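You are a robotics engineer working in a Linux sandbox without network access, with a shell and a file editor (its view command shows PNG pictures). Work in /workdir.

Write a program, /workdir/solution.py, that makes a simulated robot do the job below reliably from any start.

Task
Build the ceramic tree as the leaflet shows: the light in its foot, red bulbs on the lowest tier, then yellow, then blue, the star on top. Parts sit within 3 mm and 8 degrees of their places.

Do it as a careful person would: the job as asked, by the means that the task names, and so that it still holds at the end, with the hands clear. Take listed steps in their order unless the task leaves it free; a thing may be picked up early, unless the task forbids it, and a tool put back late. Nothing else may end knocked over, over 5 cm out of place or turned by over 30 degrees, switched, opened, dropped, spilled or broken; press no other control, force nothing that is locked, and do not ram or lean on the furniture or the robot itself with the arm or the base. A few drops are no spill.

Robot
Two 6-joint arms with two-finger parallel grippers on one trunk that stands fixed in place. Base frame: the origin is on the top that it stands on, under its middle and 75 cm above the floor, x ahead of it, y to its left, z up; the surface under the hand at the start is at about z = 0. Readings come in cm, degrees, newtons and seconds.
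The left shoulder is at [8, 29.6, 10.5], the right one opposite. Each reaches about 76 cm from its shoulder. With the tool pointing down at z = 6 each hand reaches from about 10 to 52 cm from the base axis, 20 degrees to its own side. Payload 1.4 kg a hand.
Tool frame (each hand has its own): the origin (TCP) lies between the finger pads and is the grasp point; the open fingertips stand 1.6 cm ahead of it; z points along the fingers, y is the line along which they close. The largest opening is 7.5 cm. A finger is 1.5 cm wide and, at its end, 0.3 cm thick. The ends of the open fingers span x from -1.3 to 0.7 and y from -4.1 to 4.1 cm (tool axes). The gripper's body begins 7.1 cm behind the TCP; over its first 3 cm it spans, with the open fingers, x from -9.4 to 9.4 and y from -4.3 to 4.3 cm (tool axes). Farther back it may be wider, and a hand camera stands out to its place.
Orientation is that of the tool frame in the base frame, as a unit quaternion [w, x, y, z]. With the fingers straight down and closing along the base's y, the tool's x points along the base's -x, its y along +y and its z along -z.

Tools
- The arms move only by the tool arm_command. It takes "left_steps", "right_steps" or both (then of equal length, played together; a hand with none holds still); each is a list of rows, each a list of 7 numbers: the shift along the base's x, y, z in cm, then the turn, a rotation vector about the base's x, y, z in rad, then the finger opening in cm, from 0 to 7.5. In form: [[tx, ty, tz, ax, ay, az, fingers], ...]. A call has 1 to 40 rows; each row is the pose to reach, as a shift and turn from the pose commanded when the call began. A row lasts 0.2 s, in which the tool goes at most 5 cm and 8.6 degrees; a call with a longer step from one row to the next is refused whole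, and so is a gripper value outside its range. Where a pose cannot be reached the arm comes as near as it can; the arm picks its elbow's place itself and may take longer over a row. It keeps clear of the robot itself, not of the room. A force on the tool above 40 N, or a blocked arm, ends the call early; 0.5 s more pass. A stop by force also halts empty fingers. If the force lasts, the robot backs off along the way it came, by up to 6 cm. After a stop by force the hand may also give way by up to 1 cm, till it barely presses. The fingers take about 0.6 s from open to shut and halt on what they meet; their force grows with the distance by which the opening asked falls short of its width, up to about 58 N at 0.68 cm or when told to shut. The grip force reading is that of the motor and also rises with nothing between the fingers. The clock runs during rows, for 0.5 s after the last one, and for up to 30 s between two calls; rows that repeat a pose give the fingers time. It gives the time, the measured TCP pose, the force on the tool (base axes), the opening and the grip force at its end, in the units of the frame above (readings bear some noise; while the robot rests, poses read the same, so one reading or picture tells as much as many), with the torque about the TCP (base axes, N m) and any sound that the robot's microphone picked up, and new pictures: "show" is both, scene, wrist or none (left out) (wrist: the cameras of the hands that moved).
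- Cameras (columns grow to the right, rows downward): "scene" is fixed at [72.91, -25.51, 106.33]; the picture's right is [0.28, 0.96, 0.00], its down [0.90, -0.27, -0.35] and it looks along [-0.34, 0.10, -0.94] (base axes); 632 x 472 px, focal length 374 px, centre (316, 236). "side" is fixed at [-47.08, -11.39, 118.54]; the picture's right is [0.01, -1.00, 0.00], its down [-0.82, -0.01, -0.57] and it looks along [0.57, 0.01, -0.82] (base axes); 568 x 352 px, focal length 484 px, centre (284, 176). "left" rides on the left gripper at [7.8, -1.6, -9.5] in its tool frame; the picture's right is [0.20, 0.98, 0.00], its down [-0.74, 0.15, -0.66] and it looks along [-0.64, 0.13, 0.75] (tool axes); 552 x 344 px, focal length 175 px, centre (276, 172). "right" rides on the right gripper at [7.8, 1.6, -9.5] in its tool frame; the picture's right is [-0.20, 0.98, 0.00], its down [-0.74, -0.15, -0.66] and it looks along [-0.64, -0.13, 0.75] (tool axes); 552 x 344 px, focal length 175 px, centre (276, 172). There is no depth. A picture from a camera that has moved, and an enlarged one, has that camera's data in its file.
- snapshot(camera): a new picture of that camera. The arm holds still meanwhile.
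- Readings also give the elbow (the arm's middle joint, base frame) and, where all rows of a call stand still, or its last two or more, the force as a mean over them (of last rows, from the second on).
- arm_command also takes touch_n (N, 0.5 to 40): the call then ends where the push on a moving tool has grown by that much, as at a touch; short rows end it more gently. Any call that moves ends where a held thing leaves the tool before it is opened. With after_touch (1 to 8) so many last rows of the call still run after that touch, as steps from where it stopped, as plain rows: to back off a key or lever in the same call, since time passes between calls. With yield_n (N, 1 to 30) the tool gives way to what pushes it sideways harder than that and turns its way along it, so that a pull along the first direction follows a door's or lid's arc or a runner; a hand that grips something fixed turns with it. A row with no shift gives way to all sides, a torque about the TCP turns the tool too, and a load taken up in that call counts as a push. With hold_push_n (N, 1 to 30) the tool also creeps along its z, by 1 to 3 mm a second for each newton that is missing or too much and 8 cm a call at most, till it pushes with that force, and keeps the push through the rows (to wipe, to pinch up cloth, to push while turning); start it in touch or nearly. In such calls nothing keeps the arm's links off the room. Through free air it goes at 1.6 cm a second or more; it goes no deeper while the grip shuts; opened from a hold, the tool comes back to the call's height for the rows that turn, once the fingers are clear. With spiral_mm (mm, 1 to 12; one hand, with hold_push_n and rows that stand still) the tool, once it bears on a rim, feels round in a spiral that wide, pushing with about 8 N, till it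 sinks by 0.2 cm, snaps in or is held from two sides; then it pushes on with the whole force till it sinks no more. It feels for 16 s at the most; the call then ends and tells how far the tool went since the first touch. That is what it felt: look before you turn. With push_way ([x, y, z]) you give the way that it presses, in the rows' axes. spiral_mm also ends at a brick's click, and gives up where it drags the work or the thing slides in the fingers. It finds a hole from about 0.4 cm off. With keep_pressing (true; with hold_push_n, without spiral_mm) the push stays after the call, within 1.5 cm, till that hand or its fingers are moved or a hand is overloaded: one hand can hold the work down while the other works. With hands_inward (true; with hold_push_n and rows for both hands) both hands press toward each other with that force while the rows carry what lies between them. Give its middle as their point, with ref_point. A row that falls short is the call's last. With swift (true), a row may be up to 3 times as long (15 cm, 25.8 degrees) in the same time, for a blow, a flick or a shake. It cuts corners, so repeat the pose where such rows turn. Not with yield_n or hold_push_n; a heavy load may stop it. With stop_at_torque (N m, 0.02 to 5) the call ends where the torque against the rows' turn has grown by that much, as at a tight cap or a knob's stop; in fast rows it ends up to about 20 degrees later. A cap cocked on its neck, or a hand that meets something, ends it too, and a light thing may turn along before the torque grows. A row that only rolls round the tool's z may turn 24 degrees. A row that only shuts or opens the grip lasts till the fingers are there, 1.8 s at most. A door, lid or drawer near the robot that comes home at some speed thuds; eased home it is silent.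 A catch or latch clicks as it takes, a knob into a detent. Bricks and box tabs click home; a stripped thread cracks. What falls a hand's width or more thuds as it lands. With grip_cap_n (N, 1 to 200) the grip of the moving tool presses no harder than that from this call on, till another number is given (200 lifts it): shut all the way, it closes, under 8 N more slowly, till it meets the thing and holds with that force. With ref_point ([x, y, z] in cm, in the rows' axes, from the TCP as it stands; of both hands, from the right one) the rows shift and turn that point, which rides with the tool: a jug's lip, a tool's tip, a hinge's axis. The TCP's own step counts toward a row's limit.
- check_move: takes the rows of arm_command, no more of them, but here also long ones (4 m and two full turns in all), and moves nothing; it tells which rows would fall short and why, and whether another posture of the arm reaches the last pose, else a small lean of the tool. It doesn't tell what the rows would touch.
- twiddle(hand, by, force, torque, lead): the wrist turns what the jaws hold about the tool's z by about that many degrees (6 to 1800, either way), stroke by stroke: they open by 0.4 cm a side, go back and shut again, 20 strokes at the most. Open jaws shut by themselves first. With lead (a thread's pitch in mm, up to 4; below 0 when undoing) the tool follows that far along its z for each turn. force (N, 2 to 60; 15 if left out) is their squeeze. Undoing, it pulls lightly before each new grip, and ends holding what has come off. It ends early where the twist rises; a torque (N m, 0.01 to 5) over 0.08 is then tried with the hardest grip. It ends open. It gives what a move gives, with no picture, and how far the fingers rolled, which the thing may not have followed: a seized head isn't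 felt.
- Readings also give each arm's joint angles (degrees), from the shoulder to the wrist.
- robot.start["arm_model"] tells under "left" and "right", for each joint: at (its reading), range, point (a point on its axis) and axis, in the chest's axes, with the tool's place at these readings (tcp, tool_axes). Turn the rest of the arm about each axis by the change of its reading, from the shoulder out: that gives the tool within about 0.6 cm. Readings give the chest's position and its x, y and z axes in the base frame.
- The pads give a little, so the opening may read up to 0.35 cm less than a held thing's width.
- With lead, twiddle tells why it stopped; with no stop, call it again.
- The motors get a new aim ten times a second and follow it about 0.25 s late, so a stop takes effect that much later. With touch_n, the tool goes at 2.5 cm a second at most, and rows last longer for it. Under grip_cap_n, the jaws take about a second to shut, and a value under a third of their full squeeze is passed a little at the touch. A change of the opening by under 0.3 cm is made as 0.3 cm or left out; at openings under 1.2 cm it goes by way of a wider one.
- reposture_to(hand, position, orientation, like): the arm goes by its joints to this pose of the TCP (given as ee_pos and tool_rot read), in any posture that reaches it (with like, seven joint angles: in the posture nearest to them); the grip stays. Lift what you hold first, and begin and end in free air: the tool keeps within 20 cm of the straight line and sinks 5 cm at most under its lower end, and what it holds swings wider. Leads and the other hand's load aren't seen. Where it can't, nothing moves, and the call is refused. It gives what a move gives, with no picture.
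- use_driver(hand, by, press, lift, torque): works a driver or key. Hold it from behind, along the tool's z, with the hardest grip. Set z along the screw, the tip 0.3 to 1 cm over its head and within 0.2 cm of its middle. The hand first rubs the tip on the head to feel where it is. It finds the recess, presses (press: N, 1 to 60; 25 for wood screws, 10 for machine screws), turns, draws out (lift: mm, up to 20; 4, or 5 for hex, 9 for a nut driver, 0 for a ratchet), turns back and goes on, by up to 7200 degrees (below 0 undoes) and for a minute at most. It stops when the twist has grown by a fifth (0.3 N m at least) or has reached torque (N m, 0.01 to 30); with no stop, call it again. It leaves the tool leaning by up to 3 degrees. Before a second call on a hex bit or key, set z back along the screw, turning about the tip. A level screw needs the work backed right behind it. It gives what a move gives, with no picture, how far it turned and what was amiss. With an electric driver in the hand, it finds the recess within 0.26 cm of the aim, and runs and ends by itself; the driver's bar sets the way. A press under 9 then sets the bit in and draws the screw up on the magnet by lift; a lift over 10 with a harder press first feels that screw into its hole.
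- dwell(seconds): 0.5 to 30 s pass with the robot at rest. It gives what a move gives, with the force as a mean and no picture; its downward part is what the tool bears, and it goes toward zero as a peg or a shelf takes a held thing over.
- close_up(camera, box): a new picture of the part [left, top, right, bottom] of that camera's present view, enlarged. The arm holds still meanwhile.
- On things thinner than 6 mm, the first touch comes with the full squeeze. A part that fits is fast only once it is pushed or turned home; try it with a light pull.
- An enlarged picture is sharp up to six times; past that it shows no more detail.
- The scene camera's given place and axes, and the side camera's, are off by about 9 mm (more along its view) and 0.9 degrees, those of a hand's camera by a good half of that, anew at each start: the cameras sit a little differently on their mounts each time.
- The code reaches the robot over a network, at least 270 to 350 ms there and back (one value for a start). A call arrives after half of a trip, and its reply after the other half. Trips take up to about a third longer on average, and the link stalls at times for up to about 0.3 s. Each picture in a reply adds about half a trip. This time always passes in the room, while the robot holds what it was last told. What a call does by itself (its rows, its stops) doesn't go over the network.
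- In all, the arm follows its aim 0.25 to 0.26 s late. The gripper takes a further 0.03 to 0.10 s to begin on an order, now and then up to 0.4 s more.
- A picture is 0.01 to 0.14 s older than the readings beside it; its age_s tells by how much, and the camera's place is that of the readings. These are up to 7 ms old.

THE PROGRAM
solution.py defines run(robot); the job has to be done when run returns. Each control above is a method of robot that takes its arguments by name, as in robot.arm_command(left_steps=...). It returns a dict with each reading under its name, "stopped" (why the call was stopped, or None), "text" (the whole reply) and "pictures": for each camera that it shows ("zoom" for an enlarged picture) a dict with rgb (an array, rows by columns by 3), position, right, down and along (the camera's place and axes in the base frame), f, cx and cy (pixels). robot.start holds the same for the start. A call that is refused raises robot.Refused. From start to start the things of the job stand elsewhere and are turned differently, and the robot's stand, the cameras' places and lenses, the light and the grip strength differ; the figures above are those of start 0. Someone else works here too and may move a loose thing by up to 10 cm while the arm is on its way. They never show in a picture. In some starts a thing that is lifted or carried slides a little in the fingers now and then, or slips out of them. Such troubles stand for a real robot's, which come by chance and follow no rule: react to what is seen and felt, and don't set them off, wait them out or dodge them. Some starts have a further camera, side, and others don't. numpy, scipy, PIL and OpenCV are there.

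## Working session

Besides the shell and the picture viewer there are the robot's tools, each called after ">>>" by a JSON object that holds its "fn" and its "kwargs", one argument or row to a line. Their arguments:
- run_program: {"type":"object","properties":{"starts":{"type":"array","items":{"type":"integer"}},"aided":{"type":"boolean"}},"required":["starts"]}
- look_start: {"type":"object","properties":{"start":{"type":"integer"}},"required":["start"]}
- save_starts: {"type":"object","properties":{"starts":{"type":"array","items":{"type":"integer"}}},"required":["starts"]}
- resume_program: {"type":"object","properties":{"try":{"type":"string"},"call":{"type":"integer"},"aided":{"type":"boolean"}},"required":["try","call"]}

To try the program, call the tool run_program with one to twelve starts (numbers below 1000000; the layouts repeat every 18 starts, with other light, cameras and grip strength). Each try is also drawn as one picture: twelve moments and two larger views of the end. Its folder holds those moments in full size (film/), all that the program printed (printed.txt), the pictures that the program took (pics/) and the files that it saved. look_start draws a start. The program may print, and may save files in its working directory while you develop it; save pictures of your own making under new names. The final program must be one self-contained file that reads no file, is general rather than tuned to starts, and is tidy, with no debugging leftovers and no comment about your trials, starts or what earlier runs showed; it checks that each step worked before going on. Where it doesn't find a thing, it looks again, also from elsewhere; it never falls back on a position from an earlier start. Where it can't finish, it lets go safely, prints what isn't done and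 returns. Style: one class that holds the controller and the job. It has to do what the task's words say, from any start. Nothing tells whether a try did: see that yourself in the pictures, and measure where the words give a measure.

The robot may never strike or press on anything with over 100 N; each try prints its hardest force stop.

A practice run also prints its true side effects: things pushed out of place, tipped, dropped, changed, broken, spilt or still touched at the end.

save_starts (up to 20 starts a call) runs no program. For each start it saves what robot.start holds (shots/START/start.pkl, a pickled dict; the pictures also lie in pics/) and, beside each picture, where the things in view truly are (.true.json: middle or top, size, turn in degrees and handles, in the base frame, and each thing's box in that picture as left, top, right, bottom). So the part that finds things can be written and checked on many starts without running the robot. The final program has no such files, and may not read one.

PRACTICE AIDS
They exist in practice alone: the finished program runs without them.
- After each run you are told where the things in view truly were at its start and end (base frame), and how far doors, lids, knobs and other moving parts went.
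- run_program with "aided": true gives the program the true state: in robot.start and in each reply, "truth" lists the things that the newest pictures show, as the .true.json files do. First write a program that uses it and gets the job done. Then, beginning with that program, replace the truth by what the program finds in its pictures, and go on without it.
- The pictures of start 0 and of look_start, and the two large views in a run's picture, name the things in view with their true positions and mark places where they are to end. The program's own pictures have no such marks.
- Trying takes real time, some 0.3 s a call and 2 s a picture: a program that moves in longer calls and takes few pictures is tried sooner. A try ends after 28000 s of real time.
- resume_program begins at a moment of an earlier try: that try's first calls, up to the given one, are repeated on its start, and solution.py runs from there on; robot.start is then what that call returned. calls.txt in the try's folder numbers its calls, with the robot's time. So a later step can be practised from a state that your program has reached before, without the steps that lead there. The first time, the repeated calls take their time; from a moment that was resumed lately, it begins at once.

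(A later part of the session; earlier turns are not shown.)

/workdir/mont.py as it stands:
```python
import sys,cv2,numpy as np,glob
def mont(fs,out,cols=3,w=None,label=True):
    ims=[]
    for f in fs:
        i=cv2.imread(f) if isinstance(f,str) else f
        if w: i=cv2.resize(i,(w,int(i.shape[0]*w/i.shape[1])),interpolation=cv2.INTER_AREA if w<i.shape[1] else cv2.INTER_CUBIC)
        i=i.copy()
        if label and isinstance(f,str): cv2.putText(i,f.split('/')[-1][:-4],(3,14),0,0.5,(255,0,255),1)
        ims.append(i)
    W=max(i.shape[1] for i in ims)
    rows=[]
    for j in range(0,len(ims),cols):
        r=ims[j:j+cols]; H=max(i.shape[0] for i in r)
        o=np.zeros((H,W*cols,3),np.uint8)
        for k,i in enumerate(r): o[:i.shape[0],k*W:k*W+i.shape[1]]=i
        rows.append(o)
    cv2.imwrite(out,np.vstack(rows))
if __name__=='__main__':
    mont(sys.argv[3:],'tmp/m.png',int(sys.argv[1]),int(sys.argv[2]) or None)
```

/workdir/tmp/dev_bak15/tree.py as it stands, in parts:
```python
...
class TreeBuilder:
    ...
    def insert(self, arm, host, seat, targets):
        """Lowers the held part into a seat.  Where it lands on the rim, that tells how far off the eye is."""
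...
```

View /workdir/tmp/m.png

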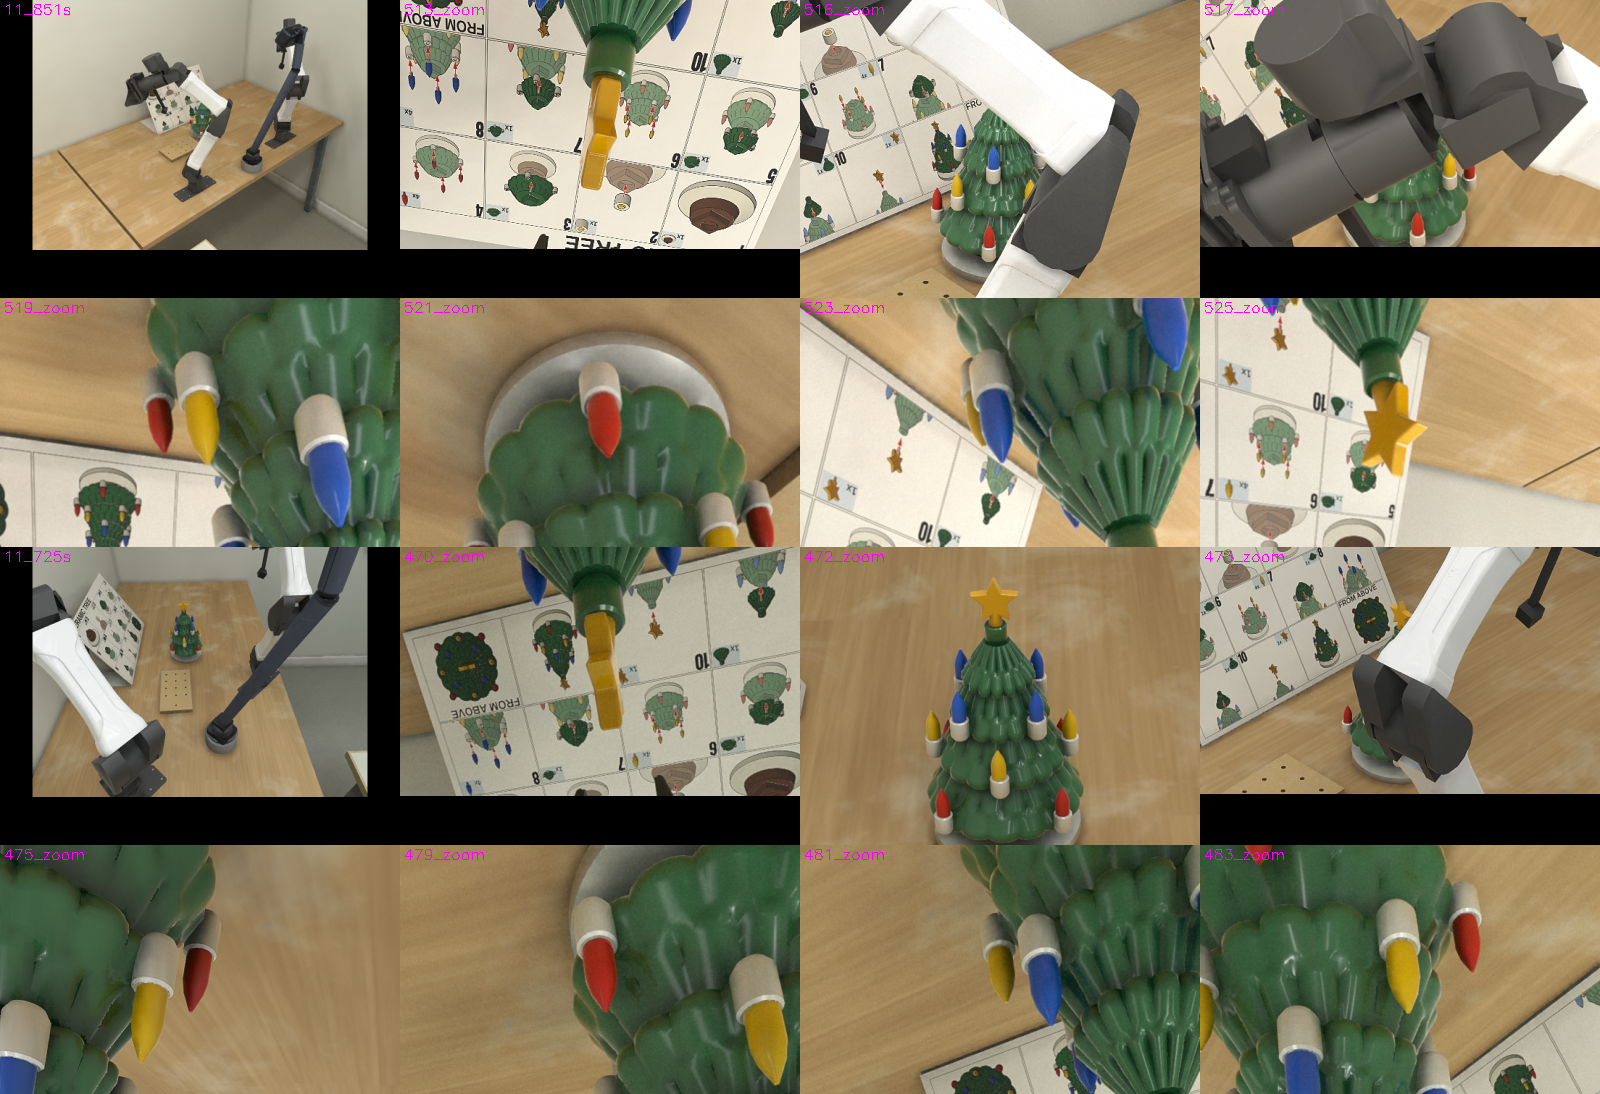

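```bash
cd /workdir && md5sum solution.py runs/093_start527/solution.py && grep -n -E "^(class|def|import|from) " solution.py && grep -n -i -E "open\(|pickle|imwrite|truth|np\.load|json|debug|trial|earlier run|start [0-9]|TODO" solution.py; grep -n "print(" solution.py; sed -n 1,30p solution.py; python3 - <<'E'
import glob,os,sys,json
sys.path.insert(0,'.')
from mont import mont
d='runs/093_start527'
z=sorted([f for f in glob.glob(d+'/pics/*.png') if f.endswith(('_left.png','_right.png'))],key=lambda f:int(os.path.basename(f).split('_')[0]))
print(len(z),[os.path.basename(f)[:-4] for f in z])
E
```

```text
7ddcb5a68d122cd7623389f563d313ce  solution.py
7ddcb5a68d122cd7623389f563d313ce  runs/093_start527/solution.py
7:import itertools
8:from types import SimpleNamespace
10:import cv2
11:import numpy as np
12:from scipy.spatial import ConvexHull
13:from scipy.spatial.transform import Rotation
21:def shift(x=0.0, y=0.0, z=0.0):
29:def turn(axis, angle):
39:def inverse(pose):
46:def apply(pose, points):
51:def motion(twist):
58:def twist_of(pose):
62:def adjoint(pose):
69:def length(vectors):
73:def wrap(angle, period=2 * np.pi):
77:def yaw_of(pose):
81:def attitude(heading, tilt):
96:def links(base, joints):
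108:def tool_pose(base, joints):
112:def solve_joints(base, pose):
134:def give(base, joints, weight):
142:def joint_margin(joints):
146:def spaced(base, path, step, angle):
167:def solid(corners, paint=None, blur=0.02, axis=None):
179:def lathe(profile, paint=None, blur=0.02, at=(0.0, 0.0), sides=28):
187:def disc(radius, z, paint, blur=0.02, **shape):
191:def box(xs, ys, zs, paint=None, blur=0.02):
195:def rod(start, end, radius):
201:def cast(eye, rays, scene):
230:def project(picture, points):
235:def unproject(picture, pixels):
240:def in_frame(picture, pixels, border=0.0):
245:def sample(image, pixels):
251:def outline(picture, pose, solids, scene):
289:def find_edges(image, edge, reach):
307:def edge_rates(pose, edge, directions=None):
317:def sweep_outline(picture, pose, spread, solids, scene, planes):
357:def fit_outline(picture, pose, expected, spread, solids, scene):
384:def square_turn(picture, pose, scene):
414:def colour_masks(rgb):
424:def white_balance(rgb):
431:def blobs(mask):
442:def hull_of(pixels):
446:def middle_of(hull):
451:def likeness(first, second):
467:def model(solids, colour=None, **traits):
482:def spigot(half, foot, paint='crease'):
488:def tier(profile, half, ring, phase, weight, bulb_kind, next_kind):
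500:def tip():
511:def peg(colour):
515:def bulb(colour):
521:def star(plane):
531:def fallen(part, leans, slants, **traits):
539:def board():
546:def leaflet():
613:def fingers(opening):
619:def hand_balls(opening, lens):
631:def limb_balls(frames):
638:def part_balls(part):
647:def gaps(centres, radii, pose, solids, horizon):
660:def grasp(part, pose, tilt):
683:def spread_of(tilt, yaw, across, along):
688:def slack(part, tilt, slide):
694:def sinking(part):
699:def cheapest(legs):
703:def picture_pose(picture):
709:def reading_pose(reply, name):
715:class TreeBuilder:
2172:def run(robot):
2122:            print(f'Trouble: {trouble}.')
2167:            print(f'Not done: {len(self.empty_seats(kind, host_kind))} x {kind} on the {host_kind}.')
2169:            print('The tree is built.')
"""Builds the ceramic tree of the leaflet with two soft arms and their cameras.

Every part is a set of convex solids whose outline is fitted to the pictures.  One
Kalman filter holds the places of the parts together with the errors of the arms and
cameras, so that a held part can be steered into its seat by sight.  Lengths are in cm.
"""
import itertools
from types import SimpleNamespace

import cv2
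import numpy as np
from scipy.spatial import ConvexHull
from scipy.spatial.transform import Rotation

DEG = np.pi / 180
Z = np.array([0.0, 0.0, 1.0])


# ---------------------------------------------------------------- rigid motions

def shift(x=0.0, y=0.0, z=0.0):
    """Translations as 4x4 matrices; the arguments may be arrays."""
    place = np.stack(np.broadcast_arrays(x, y, z), -1)
    out = np.tile(np.eye(4), place.shape[:-1] + (1, 1))
    out[..., :3, 3] = place
    return out


def turn(axis, angle):
    """Rotations about axis 0, 1 or 2 as 4x4 matrices; the angle may be an array."""
80 ['000_left', '000_right', '021_left', '024_left', '028_left', '033_right', '037_right', '042_right', '047_left', '050_left', '081_right', '100_right', '125_right', '127_right', '141_right', '142_right', '147_right', '150_right', '160_right', '161_right', '166_right', '168_right', '181_right', '182_right', '187_right', '189_right', '199_right', '200_right', '205_right', '221_right', '234_right', '255_right', '277_right', '295_right', '325_left', '327_left', '330_left', '337_left', '338_left', '342_left', '344_left', '354_left', '355_left', '359_left', '361_left', '371_left', '372_left', '376_left', '378_left', '389_left', '390_left', '394_left', '396_left', '409_left', '410_left', '415_left', '417_left', '429_left', '432_left', '434_left', '449_left', '452_left', '454_left', '463_left', '465_left', '478_left', '527_right', '548_right', '572_right', '594_right', '617_right', '627_right', '630_right', '653_right', '676_right', '697_right', '720_left', '745_right', '775_right', '815_right']
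```

```bash
cd /workdir && python3 - <<'E'
import glob,os,sys,json
sys.path.insert(0,'.')
from mont import mont
d='runs/093_start527'
z=sorted([f for f in glob.glob(d+'/pics/*.png') if f.endswith(('_left.png','_right.png'))],key=lambda f:int(os.path.basename(f).split('_')[0]))
z=[f for f in z if 120<int(os.path.basename(f).split('_')[0])]
mont(z,'tmp/m.png',8,240)
E
sed -n 2105,2173p solution.py
```

```text
    def audit(self):
        """Looks the finished tree over; a bulb or the star that is gone from it has to be put in again."""
        pegs = [(thing, thing.sightings) for thing in self.things if thing.model.pegged and thing.seat is not None]
        for arm in self.arms:
            self.park(arm)
        for view in self.close_ups(self.top_of(self.one('medium tier')), 4):
            self.study(view)
        for thing, sightings in pegs:
            if thing.sightings == sightings and self.inspect(thing) is False:
                self.lose(thing)

    def attempt(self, step, *arguments):
        """Runs a step; gives the trouble that has cut it short, or None."""
        try:
            step(*arguments)
        except (RuntimeError, LookupError, ValueError, self.robot.Refused) as trouble:
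            print(f'Trouble: {trouble}.')
            return trouble
        return None

    def work_through(self):
        """Does the steps that are left, recovering from mishaps as long as there is some progress."""
        patience = PATIENCE
        while self.undone() and patience > 0:
            seated = sum(thing.seat is not None for thing in self.things)
            trouble = self.attempt(self.advance, *self.undone()[0])
            if trouble:
                self.attempt(self.recover)
            patience -= 8 if isinstance(trouble, LookupError) else 2 if trouble else 1
            if sum(thing.seat is not None for thing in self.things) > seated:
                patience = PATIENCE

    def set_aside(self, arm):
        """Puts what a hand still holds in a free place."""
        stops = self.stops(arm.held)
        costs = [self.seatings(arm, stop).min() for stop in stops]
        if not np.isfinite(costs).any():
            raise LookupError(f'there is no place for the {arm.held.kind}')
        self.put(arm, stops[np.argmin(costs)])

    def set_down(self, arm):
        """Lowers what a hand still holds straight down till it touches, and lets it go there."""
        drop = self.outline_points(arm.held)[:, 2].min() + 0.3
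        self.attempt(lambda: self.follow(arm, self.line(arm, shift(z=-drop) @ arm.pose, 0.5), False, touch_n=8))
        self.lose(arm.held)
        self.release(arm, arm.width + GAPE)
        self.lift(arm, 5)

    def build(self):
        """The whole job; it ends with the hands empty and clear, and tells what is left undone."""
        self.attempt(self.explore)
        self.work_through()
        if not self.undone():
            self.attempt(self.audit)
            self.work_through()
        for arm in self.arms:
            for way in (self.set_aside, self.set_down):
                if arm.held:
                    self.attempt(way, arm)
            self.attempt(self.park, arm)
        for kind, host_kind in self.undone():
            print(f'Not done: {len(self.empty_seats(kind, host_kind))} x {kind} on the {host_kind}.')
        if not self.undone():
            print('The tree is built.')


def run(robot):
    TreeBuilder(robot).build()
```

View /workdir/tmp/m.png

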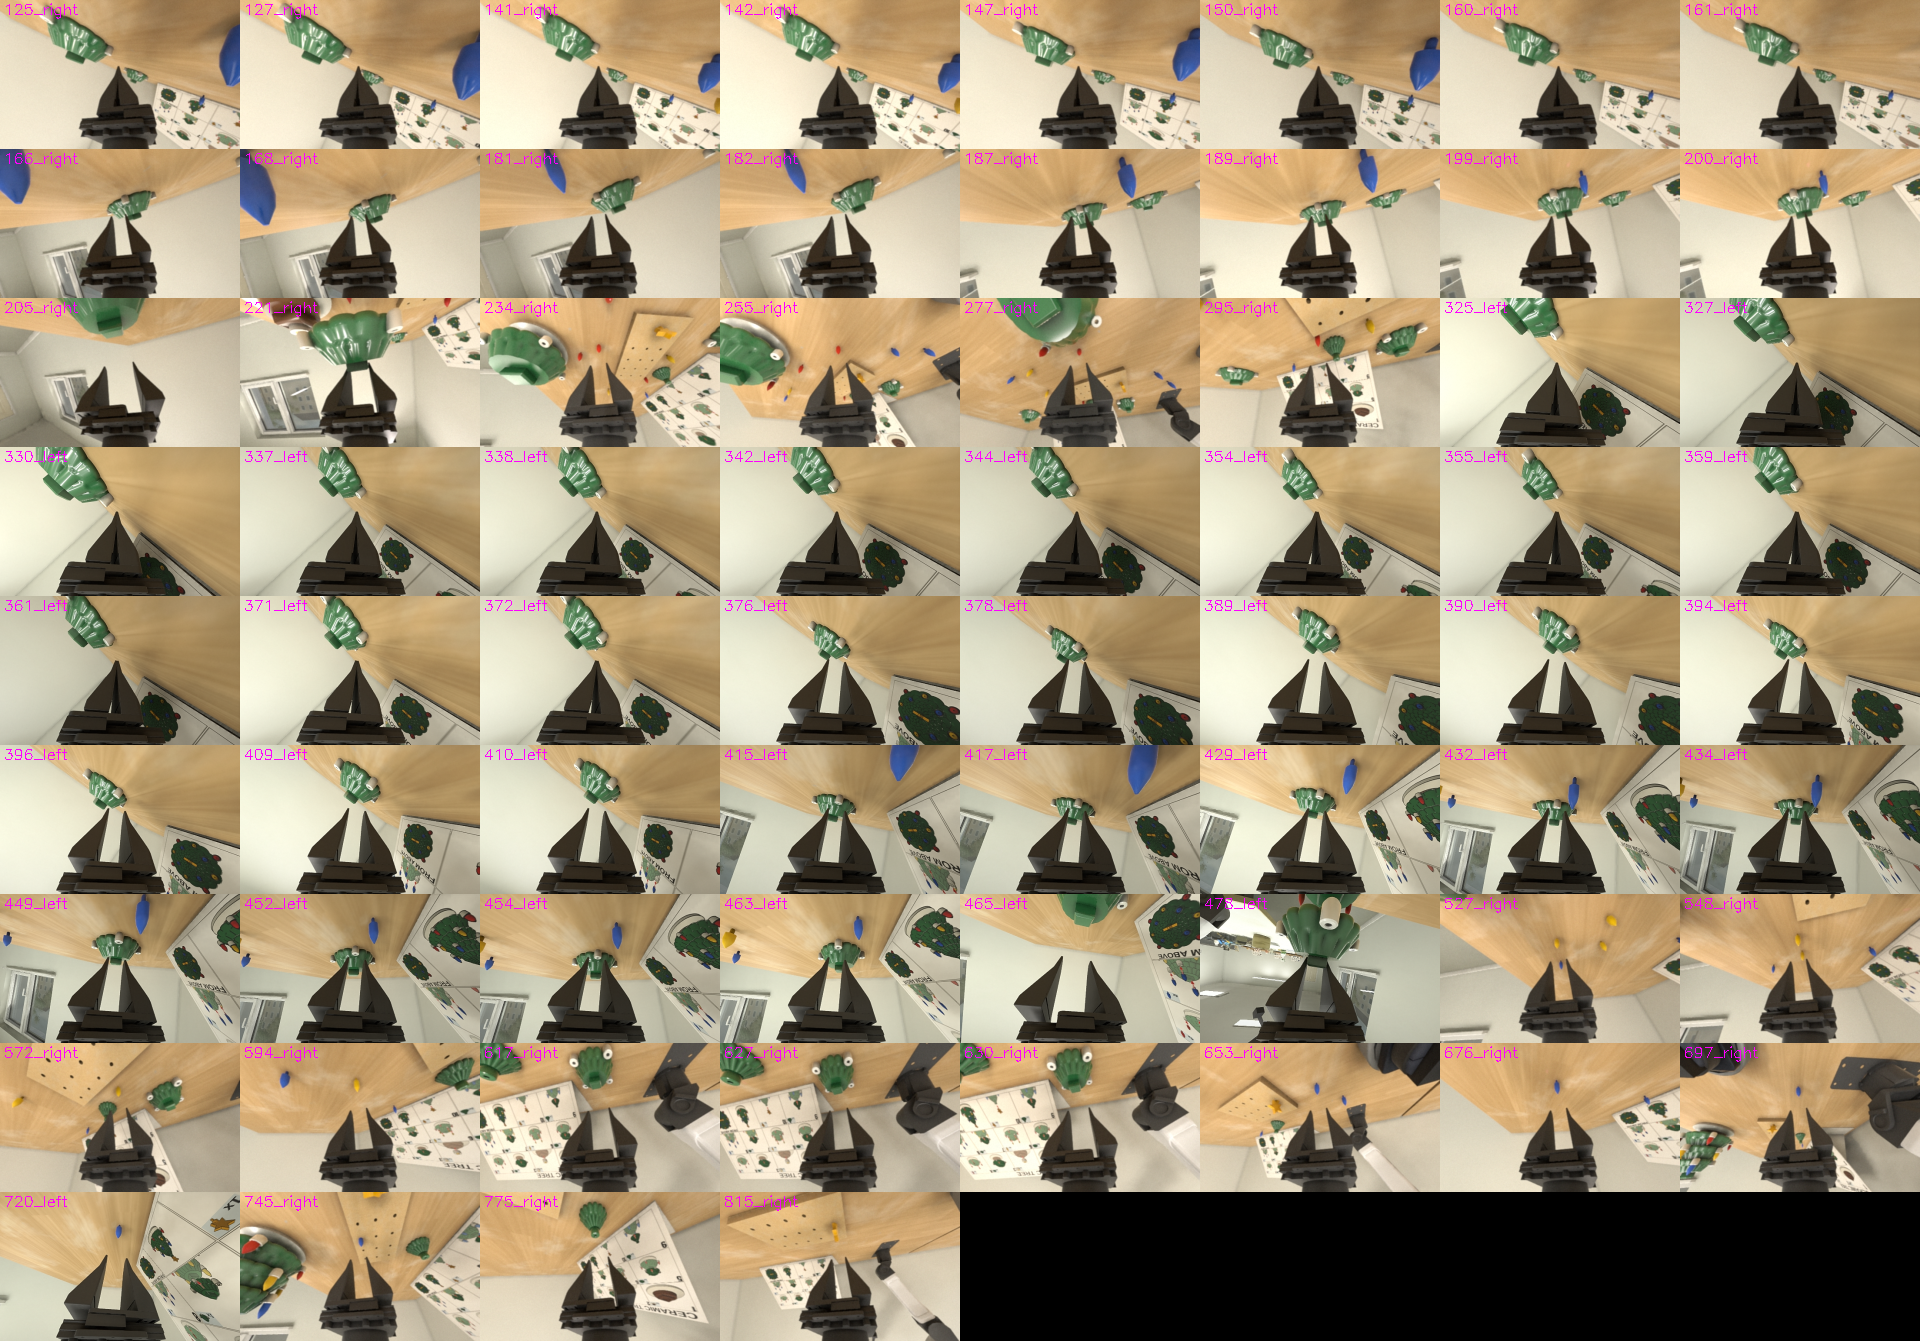

